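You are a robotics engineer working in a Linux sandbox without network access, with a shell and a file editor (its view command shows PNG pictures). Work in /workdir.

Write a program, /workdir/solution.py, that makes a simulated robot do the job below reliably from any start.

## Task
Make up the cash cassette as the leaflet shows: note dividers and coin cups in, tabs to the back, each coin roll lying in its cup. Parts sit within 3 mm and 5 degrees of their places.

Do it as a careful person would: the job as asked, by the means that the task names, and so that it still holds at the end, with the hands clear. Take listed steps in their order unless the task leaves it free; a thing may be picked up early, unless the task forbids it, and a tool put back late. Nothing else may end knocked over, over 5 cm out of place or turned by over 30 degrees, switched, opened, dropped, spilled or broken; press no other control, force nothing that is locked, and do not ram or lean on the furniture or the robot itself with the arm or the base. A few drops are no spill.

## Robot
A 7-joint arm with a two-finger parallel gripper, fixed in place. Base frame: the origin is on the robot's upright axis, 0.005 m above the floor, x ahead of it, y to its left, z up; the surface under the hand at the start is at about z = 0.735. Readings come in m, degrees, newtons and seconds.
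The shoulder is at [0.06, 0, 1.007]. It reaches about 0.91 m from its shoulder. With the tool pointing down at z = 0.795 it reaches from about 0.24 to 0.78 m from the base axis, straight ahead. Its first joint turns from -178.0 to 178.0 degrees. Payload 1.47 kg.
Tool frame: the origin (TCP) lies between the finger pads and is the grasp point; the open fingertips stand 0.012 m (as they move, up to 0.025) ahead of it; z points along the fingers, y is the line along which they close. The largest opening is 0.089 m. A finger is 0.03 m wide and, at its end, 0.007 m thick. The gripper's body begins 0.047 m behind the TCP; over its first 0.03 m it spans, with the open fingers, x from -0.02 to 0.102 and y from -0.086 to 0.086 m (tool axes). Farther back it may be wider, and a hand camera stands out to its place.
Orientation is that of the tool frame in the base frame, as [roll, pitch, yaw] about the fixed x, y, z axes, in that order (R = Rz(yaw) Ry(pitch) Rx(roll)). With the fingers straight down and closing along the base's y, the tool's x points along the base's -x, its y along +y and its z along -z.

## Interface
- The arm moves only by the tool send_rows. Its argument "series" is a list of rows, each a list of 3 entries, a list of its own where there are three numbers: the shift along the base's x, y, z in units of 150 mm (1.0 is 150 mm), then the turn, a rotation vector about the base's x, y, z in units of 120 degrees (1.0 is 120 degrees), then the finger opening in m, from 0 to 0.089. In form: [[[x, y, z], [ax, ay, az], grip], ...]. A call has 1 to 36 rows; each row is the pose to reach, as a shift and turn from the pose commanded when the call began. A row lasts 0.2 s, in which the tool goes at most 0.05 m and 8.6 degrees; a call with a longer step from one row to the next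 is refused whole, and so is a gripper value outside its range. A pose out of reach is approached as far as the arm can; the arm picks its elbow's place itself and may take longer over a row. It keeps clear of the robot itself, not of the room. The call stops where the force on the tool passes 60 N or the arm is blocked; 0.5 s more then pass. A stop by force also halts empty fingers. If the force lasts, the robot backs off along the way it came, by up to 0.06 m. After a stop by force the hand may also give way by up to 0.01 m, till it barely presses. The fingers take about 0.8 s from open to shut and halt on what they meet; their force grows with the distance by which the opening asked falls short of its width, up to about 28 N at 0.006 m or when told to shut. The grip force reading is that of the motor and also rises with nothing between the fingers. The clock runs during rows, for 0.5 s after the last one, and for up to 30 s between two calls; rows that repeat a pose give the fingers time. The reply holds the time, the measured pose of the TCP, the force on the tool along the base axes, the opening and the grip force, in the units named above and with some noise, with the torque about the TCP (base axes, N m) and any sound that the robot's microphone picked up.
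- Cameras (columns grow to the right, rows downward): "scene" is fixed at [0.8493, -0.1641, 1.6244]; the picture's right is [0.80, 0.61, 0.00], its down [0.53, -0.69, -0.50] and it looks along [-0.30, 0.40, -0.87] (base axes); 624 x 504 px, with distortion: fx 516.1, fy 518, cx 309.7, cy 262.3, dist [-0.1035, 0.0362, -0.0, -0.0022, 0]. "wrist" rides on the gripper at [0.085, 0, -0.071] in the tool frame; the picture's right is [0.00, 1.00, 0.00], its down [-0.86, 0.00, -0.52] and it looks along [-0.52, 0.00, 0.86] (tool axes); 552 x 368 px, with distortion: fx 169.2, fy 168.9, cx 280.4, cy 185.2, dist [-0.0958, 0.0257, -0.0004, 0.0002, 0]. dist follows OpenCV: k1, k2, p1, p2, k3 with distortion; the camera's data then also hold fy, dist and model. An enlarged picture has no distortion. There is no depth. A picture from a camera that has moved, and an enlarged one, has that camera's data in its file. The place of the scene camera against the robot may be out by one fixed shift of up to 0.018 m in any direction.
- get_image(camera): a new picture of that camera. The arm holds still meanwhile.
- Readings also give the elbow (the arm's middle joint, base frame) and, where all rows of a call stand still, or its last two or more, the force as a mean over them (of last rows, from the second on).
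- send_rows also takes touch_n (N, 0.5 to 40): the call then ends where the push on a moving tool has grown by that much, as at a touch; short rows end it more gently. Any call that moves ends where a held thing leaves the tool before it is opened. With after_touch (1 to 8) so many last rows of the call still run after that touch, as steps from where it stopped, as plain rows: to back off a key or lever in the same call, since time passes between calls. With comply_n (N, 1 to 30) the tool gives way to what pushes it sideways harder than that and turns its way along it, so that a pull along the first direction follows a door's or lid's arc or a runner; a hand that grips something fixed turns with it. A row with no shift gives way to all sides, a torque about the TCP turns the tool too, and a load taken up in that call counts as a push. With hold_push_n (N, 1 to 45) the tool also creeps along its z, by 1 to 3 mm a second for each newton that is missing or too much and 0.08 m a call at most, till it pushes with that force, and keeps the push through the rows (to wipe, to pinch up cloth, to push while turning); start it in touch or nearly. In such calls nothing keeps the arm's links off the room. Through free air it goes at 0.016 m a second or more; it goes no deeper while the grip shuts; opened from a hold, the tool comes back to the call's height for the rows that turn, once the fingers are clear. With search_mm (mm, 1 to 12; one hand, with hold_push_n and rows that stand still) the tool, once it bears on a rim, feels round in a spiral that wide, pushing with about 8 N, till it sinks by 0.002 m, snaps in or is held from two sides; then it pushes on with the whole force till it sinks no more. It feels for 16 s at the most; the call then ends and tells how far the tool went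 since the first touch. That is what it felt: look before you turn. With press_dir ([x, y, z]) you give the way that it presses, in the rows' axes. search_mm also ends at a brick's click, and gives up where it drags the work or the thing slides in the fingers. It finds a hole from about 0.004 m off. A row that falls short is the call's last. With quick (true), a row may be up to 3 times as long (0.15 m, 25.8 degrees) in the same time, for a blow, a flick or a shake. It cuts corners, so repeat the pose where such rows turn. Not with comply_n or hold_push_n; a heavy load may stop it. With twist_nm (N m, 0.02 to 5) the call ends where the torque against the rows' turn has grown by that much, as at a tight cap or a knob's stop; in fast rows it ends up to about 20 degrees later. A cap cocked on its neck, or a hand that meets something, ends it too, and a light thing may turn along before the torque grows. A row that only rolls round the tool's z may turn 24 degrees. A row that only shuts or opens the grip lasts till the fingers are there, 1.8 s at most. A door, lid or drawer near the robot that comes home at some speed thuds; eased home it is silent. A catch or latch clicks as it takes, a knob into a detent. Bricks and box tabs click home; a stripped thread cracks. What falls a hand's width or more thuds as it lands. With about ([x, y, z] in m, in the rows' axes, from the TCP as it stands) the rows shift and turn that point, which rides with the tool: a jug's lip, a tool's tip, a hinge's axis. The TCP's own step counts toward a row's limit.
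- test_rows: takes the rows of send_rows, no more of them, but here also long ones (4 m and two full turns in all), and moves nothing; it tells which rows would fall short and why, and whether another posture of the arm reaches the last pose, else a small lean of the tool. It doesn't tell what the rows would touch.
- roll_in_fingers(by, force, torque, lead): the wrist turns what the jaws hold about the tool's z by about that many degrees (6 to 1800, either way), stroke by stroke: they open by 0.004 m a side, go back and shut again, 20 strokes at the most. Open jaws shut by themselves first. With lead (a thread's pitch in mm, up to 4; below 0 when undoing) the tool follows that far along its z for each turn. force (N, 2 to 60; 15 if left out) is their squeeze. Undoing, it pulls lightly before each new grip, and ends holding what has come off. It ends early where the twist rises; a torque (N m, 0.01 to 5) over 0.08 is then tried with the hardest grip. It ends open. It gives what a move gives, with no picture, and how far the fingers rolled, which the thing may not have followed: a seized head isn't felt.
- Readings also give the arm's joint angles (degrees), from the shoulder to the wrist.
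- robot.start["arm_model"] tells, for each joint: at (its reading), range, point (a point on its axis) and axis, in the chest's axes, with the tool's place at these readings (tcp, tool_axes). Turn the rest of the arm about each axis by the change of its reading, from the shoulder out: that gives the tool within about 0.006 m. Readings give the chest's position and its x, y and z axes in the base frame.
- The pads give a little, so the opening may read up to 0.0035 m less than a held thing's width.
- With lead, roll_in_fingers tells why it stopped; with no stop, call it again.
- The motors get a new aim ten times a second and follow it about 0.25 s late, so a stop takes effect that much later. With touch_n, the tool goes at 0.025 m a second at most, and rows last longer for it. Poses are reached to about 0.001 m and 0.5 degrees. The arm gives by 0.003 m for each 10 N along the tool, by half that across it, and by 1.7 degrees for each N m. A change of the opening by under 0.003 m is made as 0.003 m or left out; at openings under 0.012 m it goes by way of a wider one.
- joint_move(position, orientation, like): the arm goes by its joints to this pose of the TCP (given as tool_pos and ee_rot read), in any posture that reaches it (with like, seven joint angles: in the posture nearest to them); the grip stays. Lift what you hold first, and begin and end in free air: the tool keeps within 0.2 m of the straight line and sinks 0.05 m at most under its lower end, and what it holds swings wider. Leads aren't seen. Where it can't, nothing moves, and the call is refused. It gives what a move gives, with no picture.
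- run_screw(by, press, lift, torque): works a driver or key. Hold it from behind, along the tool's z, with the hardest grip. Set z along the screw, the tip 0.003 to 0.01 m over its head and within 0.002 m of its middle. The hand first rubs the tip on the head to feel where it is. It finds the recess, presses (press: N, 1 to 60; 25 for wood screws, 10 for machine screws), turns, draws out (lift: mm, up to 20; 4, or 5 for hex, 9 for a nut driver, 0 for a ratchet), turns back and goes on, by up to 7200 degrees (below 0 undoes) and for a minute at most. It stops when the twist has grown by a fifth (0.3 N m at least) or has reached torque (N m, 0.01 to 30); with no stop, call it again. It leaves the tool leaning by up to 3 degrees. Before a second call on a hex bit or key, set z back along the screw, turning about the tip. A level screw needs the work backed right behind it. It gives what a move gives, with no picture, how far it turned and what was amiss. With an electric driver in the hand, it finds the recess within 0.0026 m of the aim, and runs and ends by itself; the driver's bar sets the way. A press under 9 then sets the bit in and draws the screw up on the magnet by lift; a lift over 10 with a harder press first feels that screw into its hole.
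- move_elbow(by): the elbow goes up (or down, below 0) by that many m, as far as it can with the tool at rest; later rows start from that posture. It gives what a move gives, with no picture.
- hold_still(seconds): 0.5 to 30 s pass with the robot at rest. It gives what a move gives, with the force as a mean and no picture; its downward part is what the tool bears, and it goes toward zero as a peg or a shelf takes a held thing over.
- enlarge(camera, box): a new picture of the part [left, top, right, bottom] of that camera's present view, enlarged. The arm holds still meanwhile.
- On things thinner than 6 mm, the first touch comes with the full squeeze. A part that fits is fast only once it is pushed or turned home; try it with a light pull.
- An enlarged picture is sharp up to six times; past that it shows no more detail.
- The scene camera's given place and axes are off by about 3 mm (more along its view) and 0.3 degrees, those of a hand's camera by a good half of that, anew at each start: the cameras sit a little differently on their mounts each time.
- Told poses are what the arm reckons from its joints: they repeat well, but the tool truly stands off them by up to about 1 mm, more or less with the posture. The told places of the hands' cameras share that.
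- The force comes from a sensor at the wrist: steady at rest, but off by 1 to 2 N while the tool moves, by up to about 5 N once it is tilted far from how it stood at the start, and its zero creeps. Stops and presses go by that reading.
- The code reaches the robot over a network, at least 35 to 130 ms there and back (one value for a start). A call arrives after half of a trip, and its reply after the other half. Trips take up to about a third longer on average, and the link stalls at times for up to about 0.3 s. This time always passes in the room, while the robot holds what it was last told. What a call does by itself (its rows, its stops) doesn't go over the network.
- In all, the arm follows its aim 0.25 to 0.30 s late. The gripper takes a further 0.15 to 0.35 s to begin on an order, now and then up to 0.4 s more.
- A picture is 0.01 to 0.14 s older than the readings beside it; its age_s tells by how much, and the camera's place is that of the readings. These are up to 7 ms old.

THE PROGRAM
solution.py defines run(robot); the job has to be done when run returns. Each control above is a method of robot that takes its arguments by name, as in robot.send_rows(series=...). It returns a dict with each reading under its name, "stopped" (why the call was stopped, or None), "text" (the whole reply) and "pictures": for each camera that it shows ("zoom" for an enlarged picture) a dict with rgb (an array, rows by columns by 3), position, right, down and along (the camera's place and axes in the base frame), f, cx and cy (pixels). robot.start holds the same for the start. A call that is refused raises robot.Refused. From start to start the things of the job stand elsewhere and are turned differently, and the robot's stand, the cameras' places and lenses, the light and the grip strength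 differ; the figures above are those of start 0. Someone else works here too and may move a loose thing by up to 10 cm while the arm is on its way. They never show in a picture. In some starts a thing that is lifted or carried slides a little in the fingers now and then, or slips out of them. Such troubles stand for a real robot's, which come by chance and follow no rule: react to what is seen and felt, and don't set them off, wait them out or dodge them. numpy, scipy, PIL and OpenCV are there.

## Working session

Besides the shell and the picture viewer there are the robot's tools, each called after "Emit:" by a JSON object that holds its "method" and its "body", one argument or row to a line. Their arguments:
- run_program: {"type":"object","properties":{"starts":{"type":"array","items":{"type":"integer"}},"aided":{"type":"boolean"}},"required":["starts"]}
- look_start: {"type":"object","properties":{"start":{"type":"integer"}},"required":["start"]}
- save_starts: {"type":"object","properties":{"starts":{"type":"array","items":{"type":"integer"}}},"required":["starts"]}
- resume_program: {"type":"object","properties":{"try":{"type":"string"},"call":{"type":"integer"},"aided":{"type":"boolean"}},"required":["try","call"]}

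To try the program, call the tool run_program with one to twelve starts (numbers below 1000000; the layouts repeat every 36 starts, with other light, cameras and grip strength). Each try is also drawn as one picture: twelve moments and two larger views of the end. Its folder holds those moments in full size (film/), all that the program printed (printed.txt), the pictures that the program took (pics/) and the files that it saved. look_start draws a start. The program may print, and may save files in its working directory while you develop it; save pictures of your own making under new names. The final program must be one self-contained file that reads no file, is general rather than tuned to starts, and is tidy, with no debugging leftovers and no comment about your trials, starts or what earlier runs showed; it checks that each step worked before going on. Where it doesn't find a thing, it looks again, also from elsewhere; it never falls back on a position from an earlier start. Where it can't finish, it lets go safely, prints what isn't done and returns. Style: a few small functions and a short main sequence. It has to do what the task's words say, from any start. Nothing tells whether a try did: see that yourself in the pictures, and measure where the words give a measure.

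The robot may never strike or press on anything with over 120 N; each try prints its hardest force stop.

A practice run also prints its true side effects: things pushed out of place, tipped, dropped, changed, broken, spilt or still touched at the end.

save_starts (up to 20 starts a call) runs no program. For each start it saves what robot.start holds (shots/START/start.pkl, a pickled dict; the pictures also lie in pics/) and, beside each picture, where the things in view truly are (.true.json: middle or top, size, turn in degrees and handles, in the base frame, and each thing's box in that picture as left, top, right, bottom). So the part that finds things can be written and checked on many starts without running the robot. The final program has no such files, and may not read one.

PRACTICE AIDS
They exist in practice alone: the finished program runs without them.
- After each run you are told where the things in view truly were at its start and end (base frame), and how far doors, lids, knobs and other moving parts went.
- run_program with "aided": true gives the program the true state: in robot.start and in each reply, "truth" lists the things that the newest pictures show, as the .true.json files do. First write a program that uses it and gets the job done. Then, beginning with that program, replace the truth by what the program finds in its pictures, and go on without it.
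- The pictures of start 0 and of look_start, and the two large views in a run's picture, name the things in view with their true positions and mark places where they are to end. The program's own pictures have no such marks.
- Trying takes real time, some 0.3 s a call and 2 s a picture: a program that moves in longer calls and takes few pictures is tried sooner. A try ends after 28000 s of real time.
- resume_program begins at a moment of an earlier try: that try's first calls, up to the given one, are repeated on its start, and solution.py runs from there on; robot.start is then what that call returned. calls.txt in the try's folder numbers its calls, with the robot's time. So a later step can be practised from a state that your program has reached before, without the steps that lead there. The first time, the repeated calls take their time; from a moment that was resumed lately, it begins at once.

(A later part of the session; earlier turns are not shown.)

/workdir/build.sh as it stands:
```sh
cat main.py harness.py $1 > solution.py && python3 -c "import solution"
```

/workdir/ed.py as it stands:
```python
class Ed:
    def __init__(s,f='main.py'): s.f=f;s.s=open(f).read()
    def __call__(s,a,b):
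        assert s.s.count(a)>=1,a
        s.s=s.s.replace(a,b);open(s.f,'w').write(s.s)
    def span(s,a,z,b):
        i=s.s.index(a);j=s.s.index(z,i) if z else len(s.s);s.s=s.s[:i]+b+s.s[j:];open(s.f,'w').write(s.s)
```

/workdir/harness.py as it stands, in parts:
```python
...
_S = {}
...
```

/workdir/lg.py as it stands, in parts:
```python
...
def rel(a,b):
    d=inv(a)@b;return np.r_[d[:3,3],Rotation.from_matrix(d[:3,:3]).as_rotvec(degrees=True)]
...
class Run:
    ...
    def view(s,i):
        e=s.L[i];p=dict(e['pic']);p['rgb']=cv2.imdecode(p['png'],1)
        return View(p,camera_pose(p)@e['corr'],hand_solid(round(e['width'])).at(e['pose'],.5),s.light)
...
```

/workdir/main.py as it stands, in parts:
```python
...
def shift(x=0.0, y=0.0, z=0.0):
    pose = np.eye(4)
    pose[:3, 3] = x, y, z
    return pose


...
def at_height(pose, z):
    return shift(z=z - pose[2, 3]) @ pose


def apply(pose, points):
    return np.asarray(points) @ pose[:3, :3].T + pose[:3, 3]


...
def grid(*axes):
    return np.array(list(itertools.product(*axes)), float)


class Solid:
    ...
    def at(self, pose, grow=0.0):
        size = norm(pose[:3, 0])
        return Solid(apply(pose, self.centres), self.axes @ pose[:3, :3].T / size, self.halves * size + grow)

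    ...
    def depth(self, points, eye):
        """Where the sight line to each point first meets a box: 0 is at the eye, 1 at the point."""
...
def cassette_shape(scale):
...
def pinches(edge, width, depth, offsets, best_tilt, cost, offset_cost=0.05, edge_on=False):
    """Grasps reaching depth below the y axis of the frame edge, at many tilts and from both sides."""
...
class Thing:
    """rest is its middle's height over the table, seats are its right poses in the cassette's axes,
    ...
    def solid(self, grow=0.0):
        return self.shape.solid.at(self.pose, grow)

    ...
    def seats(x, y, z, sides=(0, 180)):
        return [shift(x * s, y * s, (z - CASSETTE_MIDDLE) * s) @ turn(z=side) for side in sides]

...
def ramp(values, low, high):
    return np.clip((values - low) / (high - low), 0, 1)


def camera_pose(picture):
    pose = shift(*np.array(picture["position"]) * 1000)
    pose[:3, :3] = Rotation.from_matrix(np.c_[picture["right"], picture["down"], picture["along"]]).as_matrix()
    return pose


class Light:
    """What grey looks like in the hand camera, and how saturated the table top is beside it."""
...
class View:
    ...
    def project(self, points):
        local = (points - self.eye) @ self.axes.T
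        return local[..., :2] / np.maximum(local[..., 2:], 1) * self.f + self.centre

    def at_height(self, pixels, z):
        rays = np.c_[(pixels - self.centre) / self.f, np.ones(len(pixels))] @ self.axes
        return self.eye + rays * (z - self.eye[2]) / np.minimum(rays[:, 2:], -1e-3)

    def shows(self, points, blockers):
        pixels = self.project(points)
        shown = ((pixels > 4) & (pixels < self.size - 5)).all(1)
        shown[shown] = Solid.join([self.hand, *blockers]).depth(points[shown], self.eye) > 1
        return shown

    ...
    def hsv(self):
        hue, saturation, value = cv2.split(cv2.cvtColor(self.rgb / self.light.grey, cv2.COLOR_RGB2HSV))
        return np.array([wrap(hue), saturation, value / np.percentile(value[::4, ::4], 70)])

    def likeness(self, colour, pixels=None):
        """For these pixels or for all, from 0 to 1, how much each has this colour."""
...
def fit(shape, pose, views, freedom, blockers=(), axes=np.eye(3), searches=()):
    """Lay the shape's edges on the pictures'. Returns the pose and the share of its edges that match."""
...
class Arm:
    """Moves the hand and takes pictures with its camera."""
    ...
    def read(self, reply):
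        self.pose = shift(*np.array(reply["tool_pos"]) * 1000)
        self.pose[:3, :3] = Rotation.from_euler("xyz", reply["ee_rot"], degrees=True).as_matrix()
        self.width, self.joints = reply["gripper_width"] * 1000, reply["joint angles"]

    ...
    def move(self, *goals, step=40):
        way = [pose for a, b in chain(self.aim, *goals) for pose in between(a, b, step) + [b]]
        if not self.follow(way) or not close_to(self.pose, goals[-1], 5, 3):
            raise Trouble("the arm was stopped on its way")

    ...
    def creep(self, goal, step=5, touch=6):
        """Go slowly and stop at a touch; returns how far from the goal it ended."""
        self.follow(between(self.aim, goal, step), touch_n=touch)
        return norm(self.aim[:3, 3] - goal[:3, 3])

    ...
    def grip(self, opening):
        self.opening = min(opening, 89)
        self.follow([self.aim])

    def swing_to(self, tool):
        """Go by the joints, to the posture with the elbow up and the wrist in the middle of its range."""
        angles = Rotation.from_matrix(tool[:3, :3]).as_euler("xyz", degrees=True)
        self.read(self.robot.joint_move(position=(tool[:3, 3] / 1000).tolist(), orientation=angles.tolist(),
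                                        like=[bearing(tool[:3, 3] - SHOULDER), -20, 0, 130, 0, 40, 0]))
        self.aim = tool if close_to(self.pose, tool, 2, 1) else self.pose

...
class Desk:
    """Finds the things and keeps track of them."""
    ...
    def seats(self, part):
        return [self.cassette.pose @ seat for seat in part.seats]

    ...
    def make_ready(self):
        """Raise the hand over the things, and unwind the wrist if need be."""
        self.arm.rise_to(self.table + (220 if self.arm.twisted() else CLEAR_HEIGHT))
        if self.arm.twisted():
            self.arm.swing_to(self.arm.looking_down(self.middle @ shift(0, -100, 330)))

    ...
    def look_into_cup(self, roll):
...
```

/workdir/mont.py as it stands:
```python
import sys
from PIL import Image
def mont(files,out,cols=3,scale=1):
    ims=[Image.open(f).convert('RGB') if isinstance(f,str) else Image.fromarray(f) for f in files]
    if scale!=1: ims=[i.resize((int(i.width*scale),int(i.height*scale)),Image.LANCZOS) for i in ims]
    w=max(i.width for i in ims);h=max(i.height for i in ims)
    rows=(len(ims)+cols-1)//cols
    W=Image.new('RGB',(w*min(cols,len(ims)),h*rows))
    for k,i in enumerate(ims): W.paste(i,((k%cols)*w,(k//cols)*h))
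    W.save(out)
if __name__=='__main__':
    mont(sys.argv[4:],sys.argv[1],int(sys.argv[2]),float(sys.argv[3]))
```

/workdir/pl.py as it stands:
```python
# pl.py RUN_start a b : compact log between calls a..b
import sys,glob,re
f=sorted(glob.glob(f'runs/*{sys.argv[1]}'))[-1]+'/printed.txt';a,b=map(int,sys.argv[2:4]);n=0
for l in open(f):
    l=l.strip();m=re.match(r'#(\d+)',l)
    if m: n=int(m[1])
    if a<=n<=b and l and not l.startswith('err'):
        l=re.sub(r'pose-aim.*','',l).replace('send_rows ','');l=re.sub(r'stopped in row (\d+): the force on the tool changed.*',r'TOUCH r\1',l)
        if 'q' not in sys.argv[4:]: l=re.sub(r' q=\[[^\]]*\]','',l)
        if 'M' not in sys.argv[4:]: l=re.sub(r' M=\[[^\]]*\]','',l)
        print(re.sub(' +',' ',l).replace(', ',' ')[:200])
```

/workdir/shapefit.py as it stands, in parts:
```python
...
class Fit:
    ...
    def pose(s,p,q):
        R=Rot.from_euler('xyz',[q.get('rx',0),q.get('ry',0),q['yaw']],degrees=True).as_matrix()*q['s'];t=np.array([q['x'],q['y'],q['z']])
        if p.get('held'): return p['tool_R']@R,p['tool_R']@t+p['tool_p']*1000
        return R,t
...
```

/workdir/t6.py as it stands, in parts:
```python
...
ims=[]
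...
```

View /workdir/v/a.png

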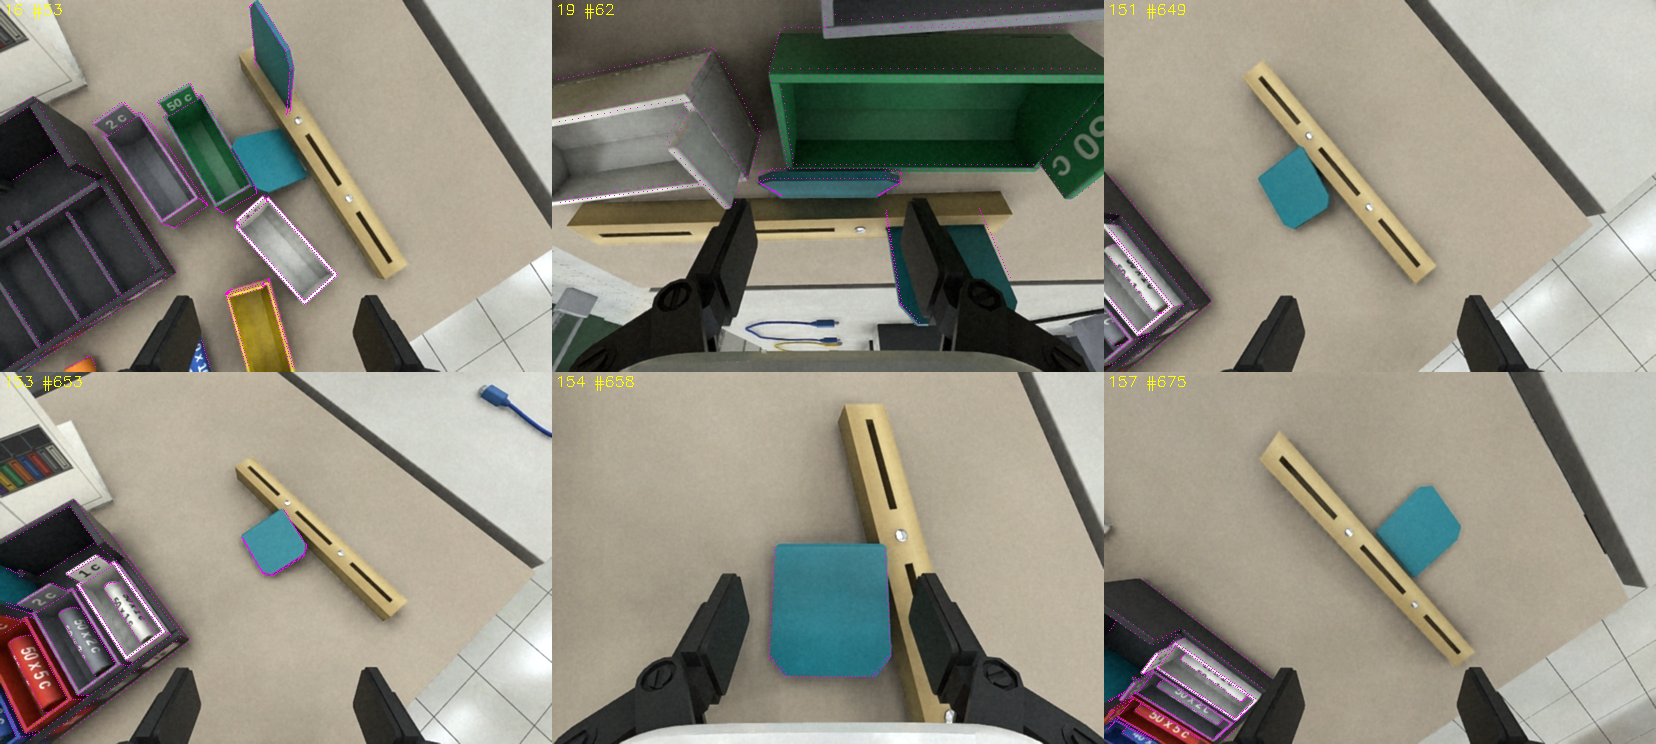

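```bash
cd /workdir && cat > mkstate.py <<'EOF'
# mkstate.py RUN_start picidx -> state.py with _resume(robot) giving (arm, desk); resume at the call printed
from lg import *
import base64
R=Run(sys.argv[1]);i=int(sys.argv[2]);e=R.L[i]
S=dict(st=e['before'],corr=e['corr'],mount=inv(e['pose'])@camera_pose(e['pic']),first=next(x['before'] for x in R.L if x['before']),**{k:R.d[k] for k in('scale','table','middle','light')})
open('state.py','w').write(f'''
import base64
def _resume(robot):
    S = pickle.loads(base64.b64decode({base64.b64encode(pickle.dumps(S))!r}))
    arm = Arm.__new__(Arm); arm.robot, arm.correction, arm.light, arm.mount = robot, S["corr"], Light(), S["mount"]; vars(arm.light).update(S["light"])
    arm.read(robot.start); arm.aim, arm.opening = arm.pose, 89
    arm.swing_to(at_height(arm.pose, S["table"] + 230))
    def measure(d):
        d.scale, d.table, d.middle = S["scale"], S["table"], S["middle"]
        d.cassette = Thing("cassette", "black", cassette_shape(d.scale), 30 * d.scale, pose=S["st"]["cassette"][0], found=True); return []
    def sort(d, views):
        for t in d.parts: t.pose, t.found = S["first"][t.name]
    Desk.measure_cassette, Desk.sort_parts = measure, sort
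    d = Desk(arm)
    for t in d.parts: t.pose, t.found = S["st"][t.name]
    return arm, d
''');print('resume at call',e['call']-1)
EOF
python3 mkstate.py 013_start58 159; sed -n '679,683p' runs/013_start58/calls.txt | cut -c1-100
cat > x3.py <<'EOF'
def _nudge(arm, desk, roll, target, press, lift, aside):
    seat = desk.seats(roll)[0]
    x, y, _ = apply(inv(seat), roll.pose[:3, 3])
    top = min(pinches(seat @ shift(np.clip(x + aside * np.sign(x - target), -5, 5), y, roll.shape.half[0]), 0, 0, (0,), 0, 0), key=lambda g: g.cost).tool
    desk.make_ready(); arm.grip(0); arm.move(shift(z=60) @ top, shift(z=8) @ top)
    s = arm.creep(shift(z=-5) @ top, step=1, touch=3)
    pressed = shift(z=-press) @ arm.aim
    rolled = shift(*seat[:3, :3] @ [2 * (target - x), -y, 0]) @ pressed
    P = lambda: apply(inv(seat), arm.pose[:3, 3])[[0, 2]]
    arm.move(pressed); p0 = P(); f0 = arm.robot.last["contact_force"][2]
    arm.move(rolled, step=1); p1 = P(); f1 = arm.robot.last["contact_force"][2]
    arm.move(shift(z=press + 2.5 if lift < 3 else 20) @ rolled, step=lift); p2 = P()
    desk.look_into_cup(roll); x2 = apply(inv(seat), roll.pose[:3, 3])[0]
    print(f"EXP {roll.name} press {press} lift {lift} aside {aside}: {x:.1f} -> {target} got {x2:.1f} expect {x + (p1[0] - p0[0]) / 2:.1f} | touch {s - 5:.1f} F {f0} {f1} p", p0, p1, p2)
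def _exp(robot):
    arm, desk = _resume(robot)
    for roll in (desk.rolls[3], desk.rolls[1]):
        _S["part"] = roll.name; desk.look_into_cup(roll)
        for press, lift, aside in itertools.product((2,), (0.2, 0.6, 20), (0, 2, 0)):
            x = apply(inv(desk.seats(roll)[0]), roll.pose[:3, 3])[0]
            _nudge(arm, desk, roll, -1.5 * np.sign(x + .01), press, lift, aside)
        robot.hold_still(seconds=20); desk.look_into_cup(roll)
_run = _exp
EOF
cat state.py x3.py > /tmp/x.py; sh build.sh /tmp/x.py
cat > t14.py <<'EOF'
from lg import *
for r in sorted(glob.glob('runs/01[023]_*')):
    R=Run(r[5:]);o=[]
    for i,e in enumerate(R.L):
        m=e.get('match')
        if m and 'divider' in m[0] and 2<e['width']<6:
            d=R.desk(i);p=d.by[m[0]];v=R.view(i)
            q,s=fit(p.shape,m[1],[v],(0.15,3,20,0,.2,.2,0),axes=m[1][:3,:3]);z=rel(m[1],q)
            o.append(f'{i}:{np.degrees(np.arccos(-e["pose"][2,2])):.0f}° {s:.2f} y{z[1]:.1f} z{z[2]:.0f}')
    print(r[5:],*o[:6],sep=' | ')
EOF
OMP_NUM_THREADS=1 python3 t14.py
```

```text
resume at call 680
679 1126.5 s joint_move
680 1128.1 s send_rows
681 1128.1 s enlarge
682 1130.1 s send_rows
683 1131.7 s send_rows
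010_start38 | 9:30° 0.87 y-0.1 z-0 | 15:30° 0.91 y-0.6 z1 | 21:52° 0.89 y0.2 z1
010_start41 | 9:30° 0.88 y0.4 z-0 | 15:30° 0.93 y0.1 z-0 | 21:52° 0.91 y-0.6 z0
010_start43 | 12:30° 0.63 y-1.7 z4 | 13:30° 0.73 y-1.8 z4 | 17:30° 0.74 y-1.7 z2 | 18:30° 0.78 y-1.8 z2 | 24:30° 0.73 y0.4 z1 | 25:30° 0.66 y-0.3 z2
010_start44 | 9:30° 0.89 y0.0 z-0 | 15:30° 0.93 y-0.3 z-0 | 21:45° 0.90 y0.3 z2
010_start45 | 9:30° 0.53 y-0.6 z1 | 15:30° 0.71 y0.3 z1 | 19:30° 0.84 y-0.0 z1 | 25:45° 0.86 y-0.5 z-0 | 29:30° 0.79 y0.2 z-1
010_start46 | 9:30° 0.67 y-1.0 z2 | 15:30° 0.62 y-1.7 z2 | 16:30° 0.54 y-1.3 z1 | 20:30° 0.60 y-0.9 z1 | 28:52° 0.82 y-0.0 z-1
010_start47 | 9:30° 0.73 y-0.0 z0 | 15:30° 0.61 y-0.6 z1 | 21:58° 0.86 y0.6 z-1
010_start48 | 9:30° 0.85 y-0.8 z1 | 15:30° 0.87 y-0.9 z1
012_start50 | 9:30° 0.84 y0.0 z1 | 15:30° 0.82 y0.1 z-1 | 21:58° 0.87 y0.1 z0
012_start51 | 9:30° 0.86 y-1.7 z4 | 15:30° 0.87 y-0.0 z-0 | 21:52° 0.86 y0.5 z1
012_start52 | 9:30° 0.90 y0.3 z0 | 15:30° 0.93 y-0.2 z1 | 21:52° 0.82 y0.0 z-1
012_start53 | 9:30° 0.49 y-0.1 z-1 | 15:30° 0.56 y-0.2 z-0 | 23:52° 0.83 y-0.5 z1
012_start55 | 9:30° 0.91 y-0.9 z1 | 15:30° 0.88 y0.0 z-1 | 21:52° 0.84 y-0.0 z-1
012_start56 | 9:30° 0.63 y-0.2 z1 | 15:30° 0.68 y0.5 z-1 | 21:45° 0.87 y-0.1 z2
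012_start57 | 9:30° 0.84 y-0.1 z-0 | 15:30° 0.84 y0.1 z-0 | 21:52° 0.88 y-0.0 z-1
012_start58 | 9:30° 0.95 y0.2 z-1 | 15:30° 0.83 y0.1 z1 | 21:45° 0.85 y-0.4 z-1
013_start55 | 9:30° 0.91 y-0.9 z2 | 15:30° 0.85 y0.1 z-0 | 21:52° 0.84 y0.3 z-1
013_start57 | 9:30° 0.84 y-0.2 z-0 | 15:30° 0.85 y-0.4 z-0 | 23:52° 0.92 y-0.2 z-1
013_start58 | 9:30° 0.87 y0.2 z-0 | 30:45° 0.85 y0.1 z-1
013_start59 | 9:30° 0.90 y0.4 z-1 | 15:30° 0.89 y0.2 z1 | 21:52° 0.91 y-0.1 z2
013_start60 | 9:30° 0.90 y-0.9 z3 | 17:30° 0.89 y-0.9 z2 | 23:38° 0.84 y-0.2 z-1
013_start61 | 9:30° 0.84 y-0.2 z-0 | 15:30° 0.85 y0.3 z-2 | 16:31° 0.80 y-0.3 z-1 | 17:30° 0.84 y-0.2 z-1 | 23:30° 0.69 y-0.2 z-1 | 24:30° 0.54 y-0.2 z-3
```

Emit:
{"method": "resume_program", "body": {
  "try": "013_start58",
  "call": 680,
  "aided": true
}}

```text
start 58: the program ran to its end; ended at 1470 s after 179 calls; force stops 0; side effects: none; picture: runs/014_start58/film.png
truly, at the start (base frame, m): cash cassette middle [0.64, 0.29, 0.775], turned -53.0 degrees; two euro coin cup middle [0.584, 0.559, 0.771], turned -52.0 degrees; two euro coin roll middle [0.451, 0.211, 0.761], turned -36.0 degrees; one euro coin cup middle [0.631, -0.034, 0.771], turned -70.0 degrees; one euro coin roll middle [0.528, 0.051, 0.759], turned -48.0 degrees; fifty cent coin cup middle [0.82, 0.023, 0.771], turned -51.0 degrees; fifty cent coin roll middle [0.374, 0.37, 0.76], turned -46.0 degrees; twenty cent coin cup middle [0.258, 0.507, 0.771], turned -42.0 degrees; twenty cent coin roll middle [0.547, 0.143, 0.759], turned -61.0 degrees; ten cent coin cup middle [0.44, 0.533, 0.771], turned -23.0 degrees; ten cent coin roll middle [0.594, 0.035, 0.758], turned -70.0 degrees; five cent coin cup middle [0.324,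 0.424, 0.771], turned -71.0 degrees; five cent coin roll middle [0.419, 0.263, 0.758], turned -38.0 degrees; two cent coin cup middle [0.794, 0.089, 0.771], turned -52.0 degrees; two cent coin roll middle [0.444, 0.138, 0.757], turned -44.0 degrees; one cent coin cup middle [0.726, -0.062, 0.771], turned -56.0 degrees
truly, at the end (base frame, m): cash cassette middle [0.64, 0.29, 0.775], turned -53.0 degrees; two euro coin cup middle [0.508, 0.41, 0.777], turned -53.0 degrees; two euro coin roll middle [0.506, 0.413, 0.771], turned -53.0 degrees; one euro coin cup middle [0.538, 0.37, 0.777], turned -53.0 degrees; one euro coin roll middle [0.538, 0.371, 0.769], turned -53.0 degrees; fifty cent coin cup middle [0.568, 0.33, 0.777], turned -53.0 degrees; fifty cent coin roll middle [0.568, 0.331, 0.77], turned -54.0 degrees; twenty cent coin cup middle [0.598, 0.291, 0.777], turned -53.0 degrees; twenty cent coin roll middle [0.599, 0.289, 0.769], turned -53.0 degrees; ten cent coin cup middle [0.628, 0.249, 0.777], turned -53.0 degrees; ten cent coin roll middle [0.626, 0.251, 0.768], turned -53.0 degrees; five cent coin cup middle [0.657, 0.21, 0.777], turned -53.0 degrees; five cent coin roll middle [0.657, 0.211, 0.769], turned -53.0 degrees; two cent coin cup middle [0.688, 0.169, 0.777], turned -54.0 degrees; two cent coin roll middle [0.687, 0.17, 0.767], turned -54.0 degrees; one cent coin cup middle [0.718, 0.129, 0.777], turned -53.0 degrees
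```

```bash
cd /workdir && grep -hE 'EXP|CRASH|Error' -A0 runs/014*/printed.txt | grep -v '^--'; grep -h INCUP runs/014*/printed.txt | sed -n '10,11p;21,22p'
```

```text
EXP 20 cent roll press 2 lift 0.2 aside 0: 4.5 -> -1.5 got 4.5 expect -1.4 | touch 1.4 F 2.3 1.9 p [ 4.1 36.7] [-7.7 36. ] [-7.5 39. ]
EXP 20 cent roll press 2 lift 0.2 aside 2: 4.5 -> -1.5 got -3.8 expect -2.1 | touch 1.5 F 2.2 2.9 p [ 6.  36.7] [-7.1 36.4] [-6.8 39.7]
EXP 20 cent roll press 2 lift 0.2 aside 0: -3.8 -> 1.5 got 2.5 expect 1.8 | touch 1.0 F 2.7 2.3 p [-4.5 36.3] [ 6.6 36.7] [ 5.5 38.4]
EXP 20 cent roll press 2 lift 0.6 aside 0: 2.2 -> -1.5 got -3.8 expect -1.3 | touch 1.1 F 2.6 4.1 p [ 2.1 36.4] [-5.  37.1] [-5.1 38.6]
EXP 20 cent roll press 2 lift 0.6 aside 2: -3.8 -> 1.5 got 2.1 expect 1.9 | touch 1.2 F 2.8 1.9 p [-4.6 36.5] [ 6.8 36.6] [ 5.7 39.2]
EXP 20 cent roll press 2 lift 0.6 aside 0: 2.3 -> -1.5 got -3.4 expect -1.4 | touch 1.2 F 3.0 3.8 p [ 2.3 36.5] [-5.  37.3] [-5.3 38.8]
EXP 20 cent roll press 2 lift 20 aside 0: -3.5 -> 1.5 got 2.0 expect 1.5 | touch 1.1 F 3.0 2.8 p [-3.2 36.4] [ 6.8 36.7] [ 6.  54.4]
EXP 20 cent roll press 2 lift 20 aside 2: 2.0 -> -1.5 got -3.4 expect -1.6 | touch 1.2 F 2.9 3.7 p [ 3.9 36.6] [-3.3 37.1] [-3.5 54.3]
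EXP 20 cent roll press 2 lift 20 aside 0: -3.3 -> 1.5 got 2.3 expect 1.8 | touch 1.3 F 2.9 3.3 p [-3.  36.6] [ 7.1 37. ] [ 6.4 54.5]
EXP 1 euro roll press 2 lift 0.2 aside 0: -1.5 -> 1.5 got -1.0 expect 1.3 | touch 1.0 F 2.8 2.8 p [-1.9 36.8] [ 3.8 37.5] [ 4.3 39.7]
EXP 1 euro roll press 2 lift 0.2 aside 2: -0.7 -> 1.5 got -0.9 expect 1.1 | touch 1.2 F 2.7 2.9 p [-2.9 37.1] [ 0.8 37.4] [ 1.4 40. ]
EXP 1 euro roll press 2 lift 0.2 aside 0: -0.8 -> 1.5 got -0.1 expect 1.2 | touch 1.5 F 2.4 2.7 p [-0.7 37.3] [ 3.3 37.6] [ 4.3 39.8]
EXP 1 euro roll press 2 lift 0.6 aside 0: -0.2 -> 1.5 got -0.0 expect 1.4 | touch 1.2 F 2.5 2.8 p [-0.2 37. ] [ 3.  37.6] [ 3.8 39.7]
EXP 1 euro roll press 2 lift 0.6 aside 2: -0.3 -> 1.5 got -0.5 expect 1.0 | touch 1.1 F 2.1 2.9 p [-2.3 36.9] [ 0.2 37.7] [ 1.  39.4]
EXP 1 euro roll press 2 lift 0.6 aside 0: -0.2 -> 1.5 got 0.4 expect 1.1 | touch 1.2 F 2.7 2.6 p [-0.5 37. ] [ 2.2 37.4] [ 3.2 39.7]
EXP 1 euro roll press 2 lift 20 aside 0: -0.0 -> -1.5 got -1.2 expect -0.9 | touch 1.1 F 2.7 2.6 p [-0.1 37. ] [-2.  37.3] [-2.8 55.1]
EXP 1 euro roll press 2 lift 20 aside 2: -1.0 -> 1.5 got 3.3 expect 0.9 | touch 1.4 F 2.8 2.9 p [-2.7 37.2] [ 1.1 37.6] [ 2.  55.3]
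EXP 1 euro roll press 2 lift 20 aside 0: 3.2 -> -1.5 got -0.0 expect -1.8 | touch 1.7 F 2.9 2.1 p [ 3.2 37.5] [-6.8 37.1] [-6.4 55.6]
INCUP 20 cent roll True [2.2 0.2] true [ 2.2 -0.4]
INCUP 20 cent roll True [2.2 0.2] true [ 2.2 -0.4]
INCUP 1 euro roll True [-0.   0.5] true [-0.8  0.6]
INCUP 1 euro roll True [0.  0.5] true [-0.8  0.6]
```

```bash
cd /workdir && cat > x3.py <<'EOF'
def _nudge(arm, desk, roll, tx, ty, press, amp):
    seat = desk.seats(roll)[0]
    x, y, _ = apply(inv(seat), roll.pose[:3, 3])
    touch = min(pinches(shift(z=roll.shape.half[0]), 0, 0, (0,), 0, 0), key=lambda g: g.cost).tool
    top = seat @ shift(x, y) @ touch
    desk.make_ready(); arm.grip(0); arm.move(shift(z=60) @ top, shift(z=8) @ top)
    s = arm.creep(shift(z=-5) @ top, step=1, touch=3); z = s - 5 - press
    P = lambda: apply(inv(seat), arm.pose[:3, 3])
    arm.move(seat @ shift(x, y, z) @ touch); p0 = P(); f0 = arm.robot.last["contact_force"]
    n = int(abs(x - tx) * 2.5 / amp) + 2
    way = [seat @ shift(u, amp * (-1) ** k, z) @ touch for k, u in enumerate(np.linspace(x, tx, n))]
    arm.move(*way, seat @ shift(tx, ty, z) @ touch, step=2); p1 = P(); f1 = arm.robot.last["contact_force"]
    arm.move(shift(z=10) @ arm.aim, step=2)
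    desk.look_into_cup(roll); x2 = apply(inv(seat), roll.pose[:3, 3])[:2]
    print(f"EXP {roll.name[:5]} press {press} amp {amp}: {x:.1f},{y:.1f} -> {tx},{ty} got {x2} | F {f0[2]} {f1} d", p1 - p0)
def _exp(robot):
    arm, desk = _resume(robot)
    for roll in (desk.rolls[3], desk.rolls[2], desk.rolls[7]):
        _S["part"] = roll.name; desk.look_into_cup(roll)
        for press, amp in ((3, 2), (5, 2), (5, 4))[:2 + (roll is desk.rolls[3])]:
            _nudge(arm, desk, roll, 0, 0, press, amp)
            _nudge(arm, desk, roll, -3, 2, press, amp)
_run = _exp
EOF
cat state.py x3.py > /tmp/x.py; sh build.sh /tmp/x.py
python3 -c "
from lg import *
R=Run('013_start61');ims=[]
for i in (9,15,17,23,24):
    im=np.clip(R.view(i).rgb[145:330,240:320]*2.2,0,255).astype(np.uint8);ims.append(cv2.resize(im,None,fx=3,fy=3,interpolation=cv2.INTER_CUBIC))
mont(ims,'v/a.png',5)"; python3 pl.py 013_start61 81 158 | grep -vE 'PIC|track|n=[0-9]+ t=.*g=(88|19)' | cut -c1-130 | head -50
```

```text
note note divider 2 0.75/0.77 [-4.7 -1.5 0.6 0.8 -4.4 0.5]
PLAN note divider 2 at [428.9 -80.9 38.3] to [ 0.3 54.7 40. ] tcp [ 0. 4.8 33.7] z [-0.0 -0.5 -0.87] w 3.9 open 19.9 drop 0.5 cost
#88 n=13 t=191.2 p=[786.4 196.4 862. ] F=[0.1 0.1 -0.2] g=20.0
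#89 n=5 T t=192.8 p=[786.7 196.4 840.5] F=[0.1 0.1 0.0] g=20.0
hover 0.78/0.94 [ 0.1 0. -0. 0. -0.1 0. ]
#91 n=12 T t=195.9 p=[784.7 197.5 804.2] F=[0.1 0.0 0.1] g=20.0
#92 n=1 t=197.3 p=[783.3 198.8 803.8] F=[-3.4 1.0 1.0] g=4.1
#93 n=5 t=198.9 p=[786.7 196.4 840. ] F=[0.3 -0.1 -0.3] g=4.1
#94 n=4 t=200.3 p=[786.3 196.5 867.4] F=[0.3 0.0 -0.2] g=4.1
#95 n=18 t=204.5 p=[472. 524.3 867.8] F=[0.0 -0.1 -0.2] g=4.1
#96 n=1 T t=205.3 p=[472.5 523.7 862.8] F=[0.3 0.4 -0.4] g=4.1
held 0.65/0.55 [0.1 0. 0. 0. 0. 0.1]
note cassette 0.92/1.00 [ 0.1 0.2 0.1 0. -0. 0. ]
#98 n=2 t=206.4 p=[472.5 522.7 863.3] F=[0.2 0.2 -0.2] g=4.1
#99 n=20 T t=210.6 p=[473.2 522.9 827.8] F=[0.4 0.0 0.6] g=4.1 TOUCH r18
#100 n=9 T t=211.9 p=[472.7 523.4 827.8] F=[0.3 0.1 0.6] g=4.1 TOUCH r4
#101 n=5 t=229.1 p=[471.5 522.2 826.9] F=[2.7 3.7 3.3] g=4.1
#102 n=8 T t=230.3 p=[471.7 522.2 826.9] F=[2.1 2.6 0.6] g=4.1 TOUCH r3
#103 n=2 t=231.4 p=[470.7 520.6 863. ] F=[0.2 0.0 -0.3] g=4.1
held 0.51/0.51 [ 0. 0. 0. 0. -0.1 0. ]
note cassette 0.88/1.00 [ 0.1 1.2 0. 0. -0. -0.1]
#105 n=2 t=232.6 p=[471.7 520.9 862.8] F=[0.1 0.1 -0.2] g=4.1
#106 n=20 T t=236.7 p=[471.9 521.5 827.5] F=[0.1 0.1 0.8] g=4.1 TOUCH r18
#107 n=9 T t=237.9 p=[472. 521.5 827.5] F=[0.0 -0.2 0.9] g=4.1 TOUCH r4
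#108 n=5 t=255.1 p=[474.8 523.1 827. ] F=[-0.3 2.3 4.0] g=4.1
#109 n=9 T t=256.5 p=[474.4 522.8 826.8] F=[-1.0 0.9 0.6] g=4.1 TOUCH r4
#110 n=2 t=257.5 p=[474.7 520.8 862.4] F=[-0.1 0.4 -0.4] g=4.1
held 0.53/0.50 [ 0.2 -0. -0. 0. 0.3 0.2]
note cassette 0.92/1.00 [ 0.1 0. 0. 0. -0. -0. ]
#112 n=2 t=258.6 p=[470.5 519.1 862.9] F=[0.3 0.3 -0.2] g=4.1
#113 n=20 T t=261.4 p=[471.5 520.5 844.4] F=[0.8 1.3 0.5] g=4.1 TOUCH r12
#114 n=15 T t=262.8 p=[471. 519.6 843.4] F=[0.9 0.8 0.1] g=4.1 TOUCH r4
#115 n=1 t=263.8 p=[470.5 519.1 863.2] F=[0.2 0.1 -0.2] g=4.1
#116 n=2 t=264.8 p=[470.7 519.5 867.2] F=[0.0 0.2 -0.3] g=4.1
#117 n=18 t=269.0 p=[784.6 197. 867.7] F=[0.3 0.2 -0.1] g=4.1
#118 n=20 T t=272.9 p=[785.5 196.5 836.3] F=[0.1 -0.2 0.4] g=4.1 TOUCH r17
#119 n=13 T t=274.2 p=[785.2 196.7 836.3] F=[-0.1 -0.2 0.4] g=4.1 TOUCH r4
#120 n=1 t=275.4 p=[785.2 196.7 836.2] F=[0.3 0.4 -0.1] g=11.9
note divider 2: it does not go in
EXAMINE note divider 2 [429.3 -81.8 38.3 5.3 -1. 177.1]
#121 n=2 t=276.4 p=[784.5 196.6 861.5] F=[0.0 -0.2 -0.5] g=11.9
tumbled note divider 2 0.82/0.65 [425.8 -82. 44.1 1.8 -20.5 176.3]
note note divider 2 0.82/0.65 [ 3.8 0.4 5.6 -12.6 1.9 0.7]
PLAN note divider 2 at [425.8 -82. 44.1] to [ 0.6 56.1 40.1] tcp [ 0. 4.8 33.7] z [-0.0 -0.5 -0.87] w 3.9 open 19.9 drop 0.5 cost 
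#136 n=12 t=305.4 p=[778.2 191.4 862.3] F=[0.4 0.2 -0.2] g=20.0
#137 n=4 T t=306.8 p=[777.5 192.5 843.9] F=[0.2 0.3 0.1] g=20.0
hover 0.94/0.63 [ 0.3 0. -0. 0. 0.1 0.2]
#139 n=12 T t=309.9 p=[777.4 192.1 807.9] F=[0.2 0.3 0.0] g=20.0
#140 n=1 t=311.3 p=[777.2 192.4 808. ] F=[-0.1 0.5 0.0] g=4.1
#141 n=5 t=312.9 p=[777.5 192.5 844.3] F=[0.2 0.2 -0.3] g=4.1
```

View /workdir/v/a.png

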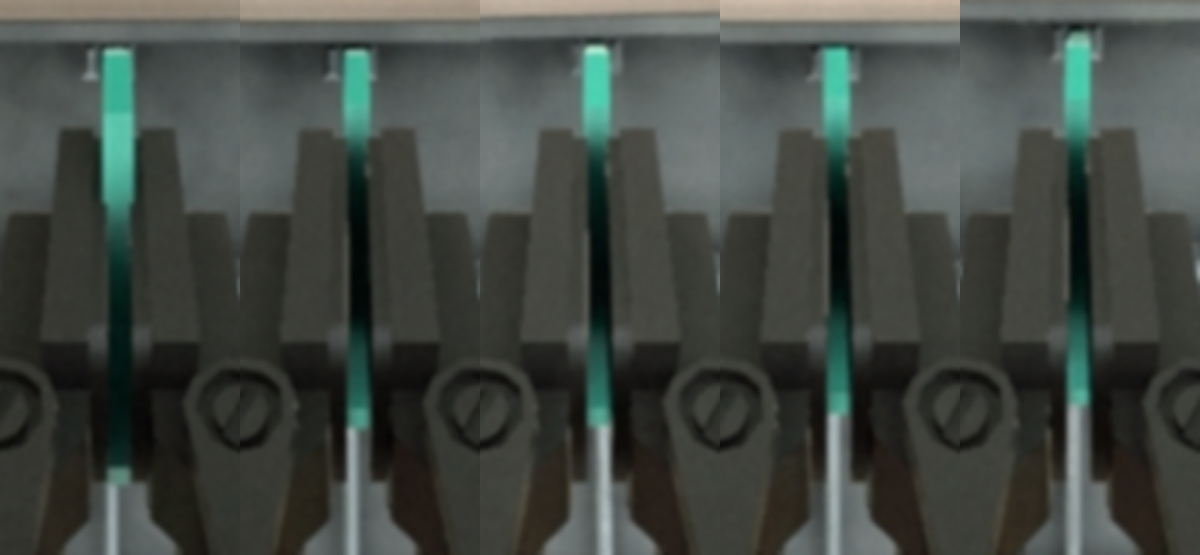

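Emit:
{"method": "resume_program", "body": {
  "try": "013_start58",
  "call": 680,
  "aided": true
}}

```text
start 58: the program ran to its end; ended at 1182 s after 28 calls; force stops 0; side effects: cash roll3 is still touched; picture: runs/015_start58/film.png
truly, at the start (base frame, m): cash cassette middle [0.64, 0.29, 0.775], turned -53.0 degrees; two euro coin cup middle [0.584, 0.559, 0.771], turned -52.0 degrees; two euro coin roll middle [0.451, 0.211, 0.761], turned -36.0 degrees; one euro coin cup middle [0.631, -0.034, 0.771], turned -70.0 degrees; one euro coin roll middle [0.528, 0.051, 0.759], turned -48.0 degrees; fifty cent coin cup middle [0.82, 0.023, 0.771], turned -51.0 degrees; fifty cent coin roll middle [0.374, 0.37, 0.76], turned -46.0 degrees; twenty cent coin cup middle [0.258, 0.507, 0.771], turned -42.0 degrees; twenty cent coin roll middle [0.547, 0.143, 0.759], turned -61.0 degrees; ten cent coin cup middle [0.44, 0.533, 0.771], turned -23.0 degrees; ten cent coin roll middle [0.594, 0.035, 0.758], turned -70.0 degrees; five cent coin cup middle [0.324, 0.424, 0.771], turned -71.0 degrees; five cent coin roll middle [0.419, 0.263, 0.758], turned -38.0 degrees; two cent coin cup middle [0.794, 0.089, 0.771], turned -52.0 degrees; two cent coin roll middle [0.444, 0.138, 0.757], turned -44.0 degrees; one cent coin cup middle [0.726, -0.062, 0.771], turned -56.0 degrees
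truly, at the end (base frame, m): cash cassette middle [0.64, 0.29, 0.775], turned -53.0 degrees; two euro coin cup middle [0.508, 0.41, 0.777], turned -53.0 degrees; two euro coin roll middle [0.506, 0.413, 0.771], turned -53.0 degrees; one euro coin cup middle [0.538, 0.37, 0.777], turned -53.0 degrees; one euro coin roll middle [0.537, 0.372, 0.77], turned -53.0 degrees; fifty cent coin cup middle [0.567, 0.33, 0.777], turned -53.0 degrees; fifty cent coin roll middle [0.568, 0.331, 0.77], turned -54.0 degrees; twenty cent coin cup middle [0.598, 0.289, 0.777], turned -53.0 degrees; twenty cent coin roll middle [0.597, 0.293, 0.769], turned -53.0 degrees; ten cent coin cup middle [0.628, 0.249, 0.777], turned -53.0 degrees; ten cent coin roll middle [0.626, 0.251, 0.768], turned -53.0 degrees; five cent coin cup middle [0.657, 0.21, 0.777], turned -53.0 degrees; five cent coin roll middle [0.657, 0.211, 0.769], turned -53.0 degrees; two cent coin cup middle [0.688, 0.169, 0.777], turned -54.0 degrees; two cent coin roll middle [0.687, 0.17, 0.767], turned -54.0 degrees; one cent coin cup middle [0.718, 0.129, 0.777], turned -53.0 degrees
```

```bash
cd /workdir && grep -hE 'EXP|CRASH|Error|Trouble' runs/015*/printed.txt
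```

```text
EXP 20 ce press 3 amp 2: 4.5,0.2 -> 0,0 got [-1.3  0.3] | F 4.0 [0.3, 0.5, 3.1] d [-4.2  1.4  0. ]
EXP 20 ce press 3 amp 2: -1.2,0.4 -> -3,2 got [-3.8  1.8] | F 3.7 [-2.2, -0.6, 4.6] d [-2.1  0.4 -0.5]
CRASH Traceback (most recent call last):
    raise Trouble("the arm was stopped on its way")
<run_path>.Trouble: the arm was stopped on its way
```

```bash
cd /workdir && python3 pl.py 015_start58 25 29 M; grep -h -m1 -A1 '#28 ' runs/015*/printed.txt | cut -c150-600
cat > t14.py <<'EOF'
from lg import *
def slid(shape, pose, view):
    line = apply(pose, grid((0,), np.arange(-130, 90, 0.5), (-35,)))
    pixels = view.project(line[view.shows(line, [])|True]); pixels=np.clip(pixels.round().astype(int),0,view.size-1)
    teal = view.likeness("teal", pixels) - 0.4*ramp(view.hsv[2,pixels[:,1],pixels[:,0]],.15,.3)
    c = [shift(z=-z) @ pose @ shift(y=y) for z, y in grid(range(-2, 28), np.arange(-6, 6.1, .5))]
    return max(c, key=lambda c: teal[np.isfinite(shape.solid.at(c).depth(line, view.eye))].sum())
for r in sorted(glob.glob('runs/01[023]_*')):
    R=Run(r[5:]);o=[]
    for i,e in enumerate(R.L):
        m=e.get('match')
        if m and 'divider' in m[0] and 2<e['width']<6:
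            d=R.desk(i);p=d.by[m[0]];v=R.view(i)
            z=rel(m[1],slid(p.shape,m[1],v))
            o.append(f'{np.degrees(np.arccos(-e["pose"][2,2])):.0f}° y{z[1]:.1f} z{z[2]:.0f}')
    print(r[5:],*o[:6],sep=' | ')
EOF
OMP_NUM_THREADS=1 python3 t14.py
```

```text
#25 n=14 T t=1174.5 p=[596.1 293.5 804.1] F=[0.2 -0.1 -0.2] M=[-0.03 0.05 0.0] g=0.0 TOUCH r10
#26 n=2 t=1175.5 p=[596.6 293.8 803.9] F=[-2.6 -1.8 6.8] M=[-0.06 0.16 -0.01] g=0.0
#27 n=20 t=1180.1 p=[597.4 293.1 803.9] F=[-0.2 1.8 5.3] M=[-0.06 0.09 -0.02] g=0.0
#28 n=4 t=1181.5 p=[597.2 292.1 804. ] F=[-2.5 0.3 6.5] M=[-0.07 0.06 -0.03] g=0.0
CRASH Traceback (most recent call last):
File "solution.py" line 1310 in run
try: _run(_Robot(robot))
~~~~^^^^^^^^^^^^^^^
File "solution.py" line 1352 in _exp
_nudge(arm desk roll 0 0 press amp)
~~~~~~^^^^^^^^^^^^^^^^^^^^^^^^^^^^^^^^^^^
File "solution.py" line 1343 in _nudge
arm.move(*way seat @ shift(tx ty z) @ touch step=2); p1 = P(); f1 = arm.robot.last["contact_force"]
~~~~~~~~^^^^^^^^^^^^^^^^^^^^^^^^^^^^^^^^^^^^^^^^^^^^^^^
File "solution.py" line 678 in move
raise Trouble("the arm was stopped on its way")
<run_path>.Trouble: the arm was stopped on its way
END cpu 1 clock 1181.5


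010_start38 | 30° y-1.0 z-3 | 30° y-0.5 z0 | 52° y-1.0 z-1
010_start41 | 30° y2.0 z-4 | 30° y2.0 z-5 | 52° y-1.0 z-4
010_start43 | 30° y-2.0 z1 | 30° y-2.0 z1 | 30° y-2.0 z1 | 30° y-2.0 z1 | 30° y-3.5 z-6 | 30° y-2.5 z-8
010_start44 | 30° y-0.5 z0 | 30° y-1.0 z1 | 45° y-1.0 z-1
010_start45 | 30° y0.0 z-1 | 30° y-0.5 z-1 | 30° y-0.5 z2 | 45° y-0.0 z-3 | 30° y0.0 z-1
010_start46 | 30° y-1.0 z-2 | 30° y-1.0 z0 | 30° y-1.0 z0 | 30° y-1.0 z1 | 52° y-0.5 z-1
010_start47 | 30° y-0.5 z0 | 30° y-0.5 z1 | 58° y2.0 z1
010_start48 | 30° y0.5 z-6 | 30° y-2.0 z-2
012_start50 | 30° y-1.0 z-1 | 30° y1.0 z-4 | 58° y-1.0 z-3
012_start51 | 30° y-2.0 z-1 | 30° y-1.5 z1 | 52° y-2.0 z-3
012_start52 | 30° y-0.5 z1 | 30° y-0.0 z1 | 52° y0.0 z-1
012_start53 | 30° y-2.0 z0 | 30° y-1.5 z2 | 52° y-1.5 z-0
012_start55 | 30° y-0.5 z-3 | 30° y1.5 z-5 | 52° y-0.0 z-2
012_start56 | 30° y2.6 z-8 | 30° y2.5 z-4 | 45° y-1.4 z-8
012_start57 | 30° y-1.0 z-3 | 30° y0.0 z-1 | 52° y-2.0 z-6
012_start58 | 30° y-1.0 z1 | 30° y1.0 z-1 | 45° y-0.5 z-2
013_start55 | 30° y-0.0 z-4 | 30° y1.0 z-2 | 52° y0.5 z-1
013_start57 | 30° y-0.5 z-5 | 30° y-1.5 z1 | 52° y-0.5 z-2
013_start58 | 30° y1.0 z-2 | 45° y0.0 z-1
013_start59 | 30° y0.0 z-3 | 30° y2.0 z-6 | 52° y0.5 z0
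013_start60 | 30° y-1.0 z-4 | 30° y-1.5 z-1 | 38° y-2.0 z-9
013_start61 | 30° y1.0 z-6 | 30° y1.1 z-19 | 31° y1.8 z-21 | 30° y1.4 z-20 | 30° y-0.9 z-19 | 30° y-4.5 z-16
```

```bash
cd /workdir && python3 - <<'EOF'
from ed import Ed
rep=Ed('x3.py')
rep.span('    for roll in (desk','_run =','''    for roll in (desk.rolls[3], desk.rolls[2], desk.rolls[7], desk.rolls[0]):
        _S["part"] = roll.name; desk.look_into_cup(roll)
        for press, amp in ((3, 2), (3, 4)):
            for tx, ty in ((0, 0), (-3, 2), (0, 0)):
                _nudge(arm, desk, roll, tx, ty, press, amp)
''')
EOF
cat state.py x3.py > /tmp/x.py; sh build.sh /tmp/x.py
```

```text
(no output)
```

Emit:
{"method": "resume_program", "body": {
  "try": "013_start58",
  "call": 680,
  "aided": true
}}

```text
start 58: the program ran to its end; ended at 1551 s after 232 calls; force stops 0; side effects: none; picture: runs/016_start58/film.png
truly, at the start (base frame, m): cash cassette middle [0.64, 0.29, 0.775], turned -53.0 degrees; two euro coin cup middle [0.584, 0.559, 0.771], turned -52.0 degrees; two euro coin roll middle [0.451, 0.211, 0.761], turned -36.0 degrees; one euro coin cup middle [0.631, -0.034, 0.771], turned -70.0 degrees; one euro coin roll middle [0.528, 0.051, 0.759], turned -48.0 degrees; fifty cent coin cup middle [0.82, 0.023, 0.771], turned -51.0 degrees; fifty cent coin roll middle [0.374, 0.37, 0.76], turned -46.0 degrees; twenty cent coin cup middle [0.258, 0.507, 0.771], turned -42.0 degrees; twenty cent coin roll middle [0.547, 0.143, 0.759], turned -61.0 degrees; ten cent coin cup middle [0.44, 0.533, 0.771], turned -23.0 degrees; ten cent coin roll middle [0.594, 0.035, 0.758], turned -70.0 degrees; five cent coin cup middle [0.324, 0.424, 0.771], turned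 -71.0 degrees; five cent coin roll middle [0.419, 0.263, 0.758], turned -38.0 degrees; two cent coin cup middle [0.794, 0.089, 0.771], turned -52.0 degrees; two cent coin roll middle [0.444, 0.138, 0.757], turned -44.0 degrees; one cent coin cup middle [0.726, -0.062, 0.771], turned -56.0 degrees
truly, at the end (base frame, m): cash cassette middle [0.64, 0.29, 0.775], turned -53.0 degrees; two euro coin cup middle [0.509, 0.411, 0.777], turned -53.0 degrees; two euro coin roll middle [0.508, 0.411, 0.77], turned -53.0 degrees; one euro coin cup middle [0.538, 0.37, 0.777], turned -53.0 degrees; one euro coin roll middle [0.537, 0.372, 0.77], turned -53.0 degrees; fifty cent coin cup middle [0.568, 0.331, 0.777], turned -53.0 degrees; fifty cent coin roll middle [0.569, 0.332, 0.77], turned -54.0 degrees; twenty cent coin cup middle [0.598, 0.29, 0.777], turned -53.0 degrees; twenty cent coin roll middle [0.602, 0.295, 0.769], turned -54.0 degrees; ten cent coin cup middle [0.628, 0.249, 0.777], turned -53.0 degrees; ten cent coin roll middle [0.626, 0.251, 0.768], turned -53.0 degrees; five cent coin cup middle [0.657, 0.21, 0.777], turned -53.0 degrees; five cent coin roll middle [0.657, 0.211, 0.769], turned -53.0 degrees; two cent coin cup middle [0.688, 0.169, 0.777], turned -54.0 degrees; two cent coin roll middle [0.687, 0.17, 0.767], turned -54.0 degrees; one cent coin cup middle [0.717, 0.129, 0.777], turned -53.0 degrees
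```

```bash
cd /workdir && grep -hE 'EXP|CRASH|Error|Trouble' runs/016*/printed.txt | tr -s ' '
```

```text
EXP 20 ce press 3 amp 2: 4.5,0.2 -> 0,0 got [3.6 0.2] | F 3.7 [0.1, 1.0, 3.2] d [-4.7 1.2 -0.3]
EXP 20 ce press 3 amp 2: 3.2,-0.1 -> -3,2 got [-0. 2.1] | F 4.0 [-0.3, -2.3, 4.1] d [-4.3 0.9 0.3]
EXP 20 ce press 3 amp 2: 0.2,2.4 -> 0,0 got [0.5 2.3] | F 4.0 [-0.3, -0.6, 3.6] d [-0.5 -2.2 -0.1]
EXP 20 ce press 3 amp 4: 0.5,2.2 -> 0,0 got [0.6 2.9] | F 4.2 [-2.2, -1.6, 4.8] d [-0. -2.9 0.1]
EXP 20 ce press 3 amp 4: 0.5,2.7 -> -3,2 got [-2.8 3.9] | F 3.5 [-2.3, -2.0, 4.7] d [-3.5 -1.3 -0.1]
EXP 20 ce press 3 amp 4: -2.8,3.9 -> 0,0 got [-1. 4.8] | F 3.8 [1.7, 1.3, 3.0] d [ 2.4 -2.9 -0.1]
EXP 50 ce press 3 amp 2: -0.3,0.4 -> 0,0 got [-0.2 1. ] | F 3.6 [-1.0, -0.7, 4.2] d [ 0.1 -0.9 -0.2]
EXP 50 ce press 3 amp 2: -0.0,0.7 -> -3,2 got [-0.1 0.6] | F 4.1 [-1.4, -2.7, 4.9] d [-1.6 1.1 -0.3]
EXP 50 ce press 3 amp 2: -0.3,0.9 -> 0,0 got [-0.6 0.4] | F 3.2 [-1.2, -0.7, 3.9] d [ 0. -0.8 -0.3]
EXP 50 ce press 3 amp 4: -0.3,0.9 -> 0,0 got [0.3 1.6] | F 4.1 [-2.1, -1.5, 5.1] d [ 0.7 -2.2 0.1]
EXP 50 ce press 3 amp 4: 0.0,1.2 -> -3,2 got [-0.4 0.4] | F 4.4 [1.6, -0.1, 3.6] d [-2.6 2. -0. ]
EXP 50 ce press 3 amp 4: -0.3,0.4 -> 0,0 got [-0.1 1.1] | F 4.0 [-1.9, -1.1, 4.9] d [ 0.3 -0.5 0. ]
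EXP 1 cen press 3 amp 2: 0.2,0.2 -> 0,0 got [1.5 0.5] | F 3.5 [-0.1, -1.2, 3.4] d [-0.8 -0.5 -0.2]
EXP 1 cen press 3 amp 2: 1.5,0.4 -> -3,2 got [-0.6 1.5] | F 3.2 [-0.5, -1.1, 3.1] d [-2.8 0.9 -0.1]
EXP 1 cen press 3 amp 2: -0.5,1.2 -> 0,0 got [-0.2 0.3] | F 3.2 [-0.7, 0.0, 3.3] d [ 0.4 -0.4 -0.1]
EXP 1 cen press 3 amp 4: -0.2,0.4 -> 0,0 got [ 0.5 -1.2] | F 3.0 [-1.6, -0.7, 4.1] d [ 0.5 -1.1 -0.1]
EXP 1 cen press 3 amp 4: 0.2,-0.8 -> -3,2 got [-2.8 -1.6] | F 3.5 [-1.6, -1.0, 4.1] d [-3.1 2.3 -0. ]
EXP 1 cen press 3 amp 4: -2.8,-1.6 -> 0,0 got [-0. 1.5] | F 3.9 [1.5, 1.0, 2.5] d [2. 3.6 0. ]
EXP 2 eur press 3 amp 2: -2.7,-0.6 -> 0,0 got [-1.1 1.9] | F 4.0 [0.4, 1.3, 3.3] d [2.2 1.1 0.2]
EXP 2 eur press 3 amp 2: -1.0,1.9 -> -3,2 got [-2.3 1.8] | F 3.6 [-2.3, -1.8, 4.3] d [-1.5 -1.2 -0.1]
EXP 2 eur press 3 amp 2: -2.5,1.7 -> 0,0 got [-1.2 0.1] | F 3.7 [0.2, 1.6, 3.4] d [ 1.5 -1.2 0.3]
EXP 2 eur press 3 amp 4: -1.0,0.7 -> 0,0 got [-0.1 0.2] | F 3.8 [-1.8, -0.8, 4.3] d [ 1.1 -1.7 0. ]
EXP 2 eur press 3 amp 4: -0.2,0.2 -> -3,2 got [-4. 3.8] | F 4.6 [0.7, 0.8, 3.3] d [-3.4 3.5 0.2]
EXP 2 eur press 3 amp 4: -3.8,3.4 -> 0,0 got [-0.3 -0.2] | F 3.3 [-1.7, -1.3, 5.2] d [ 3.9 -4.8 -0.2]
```

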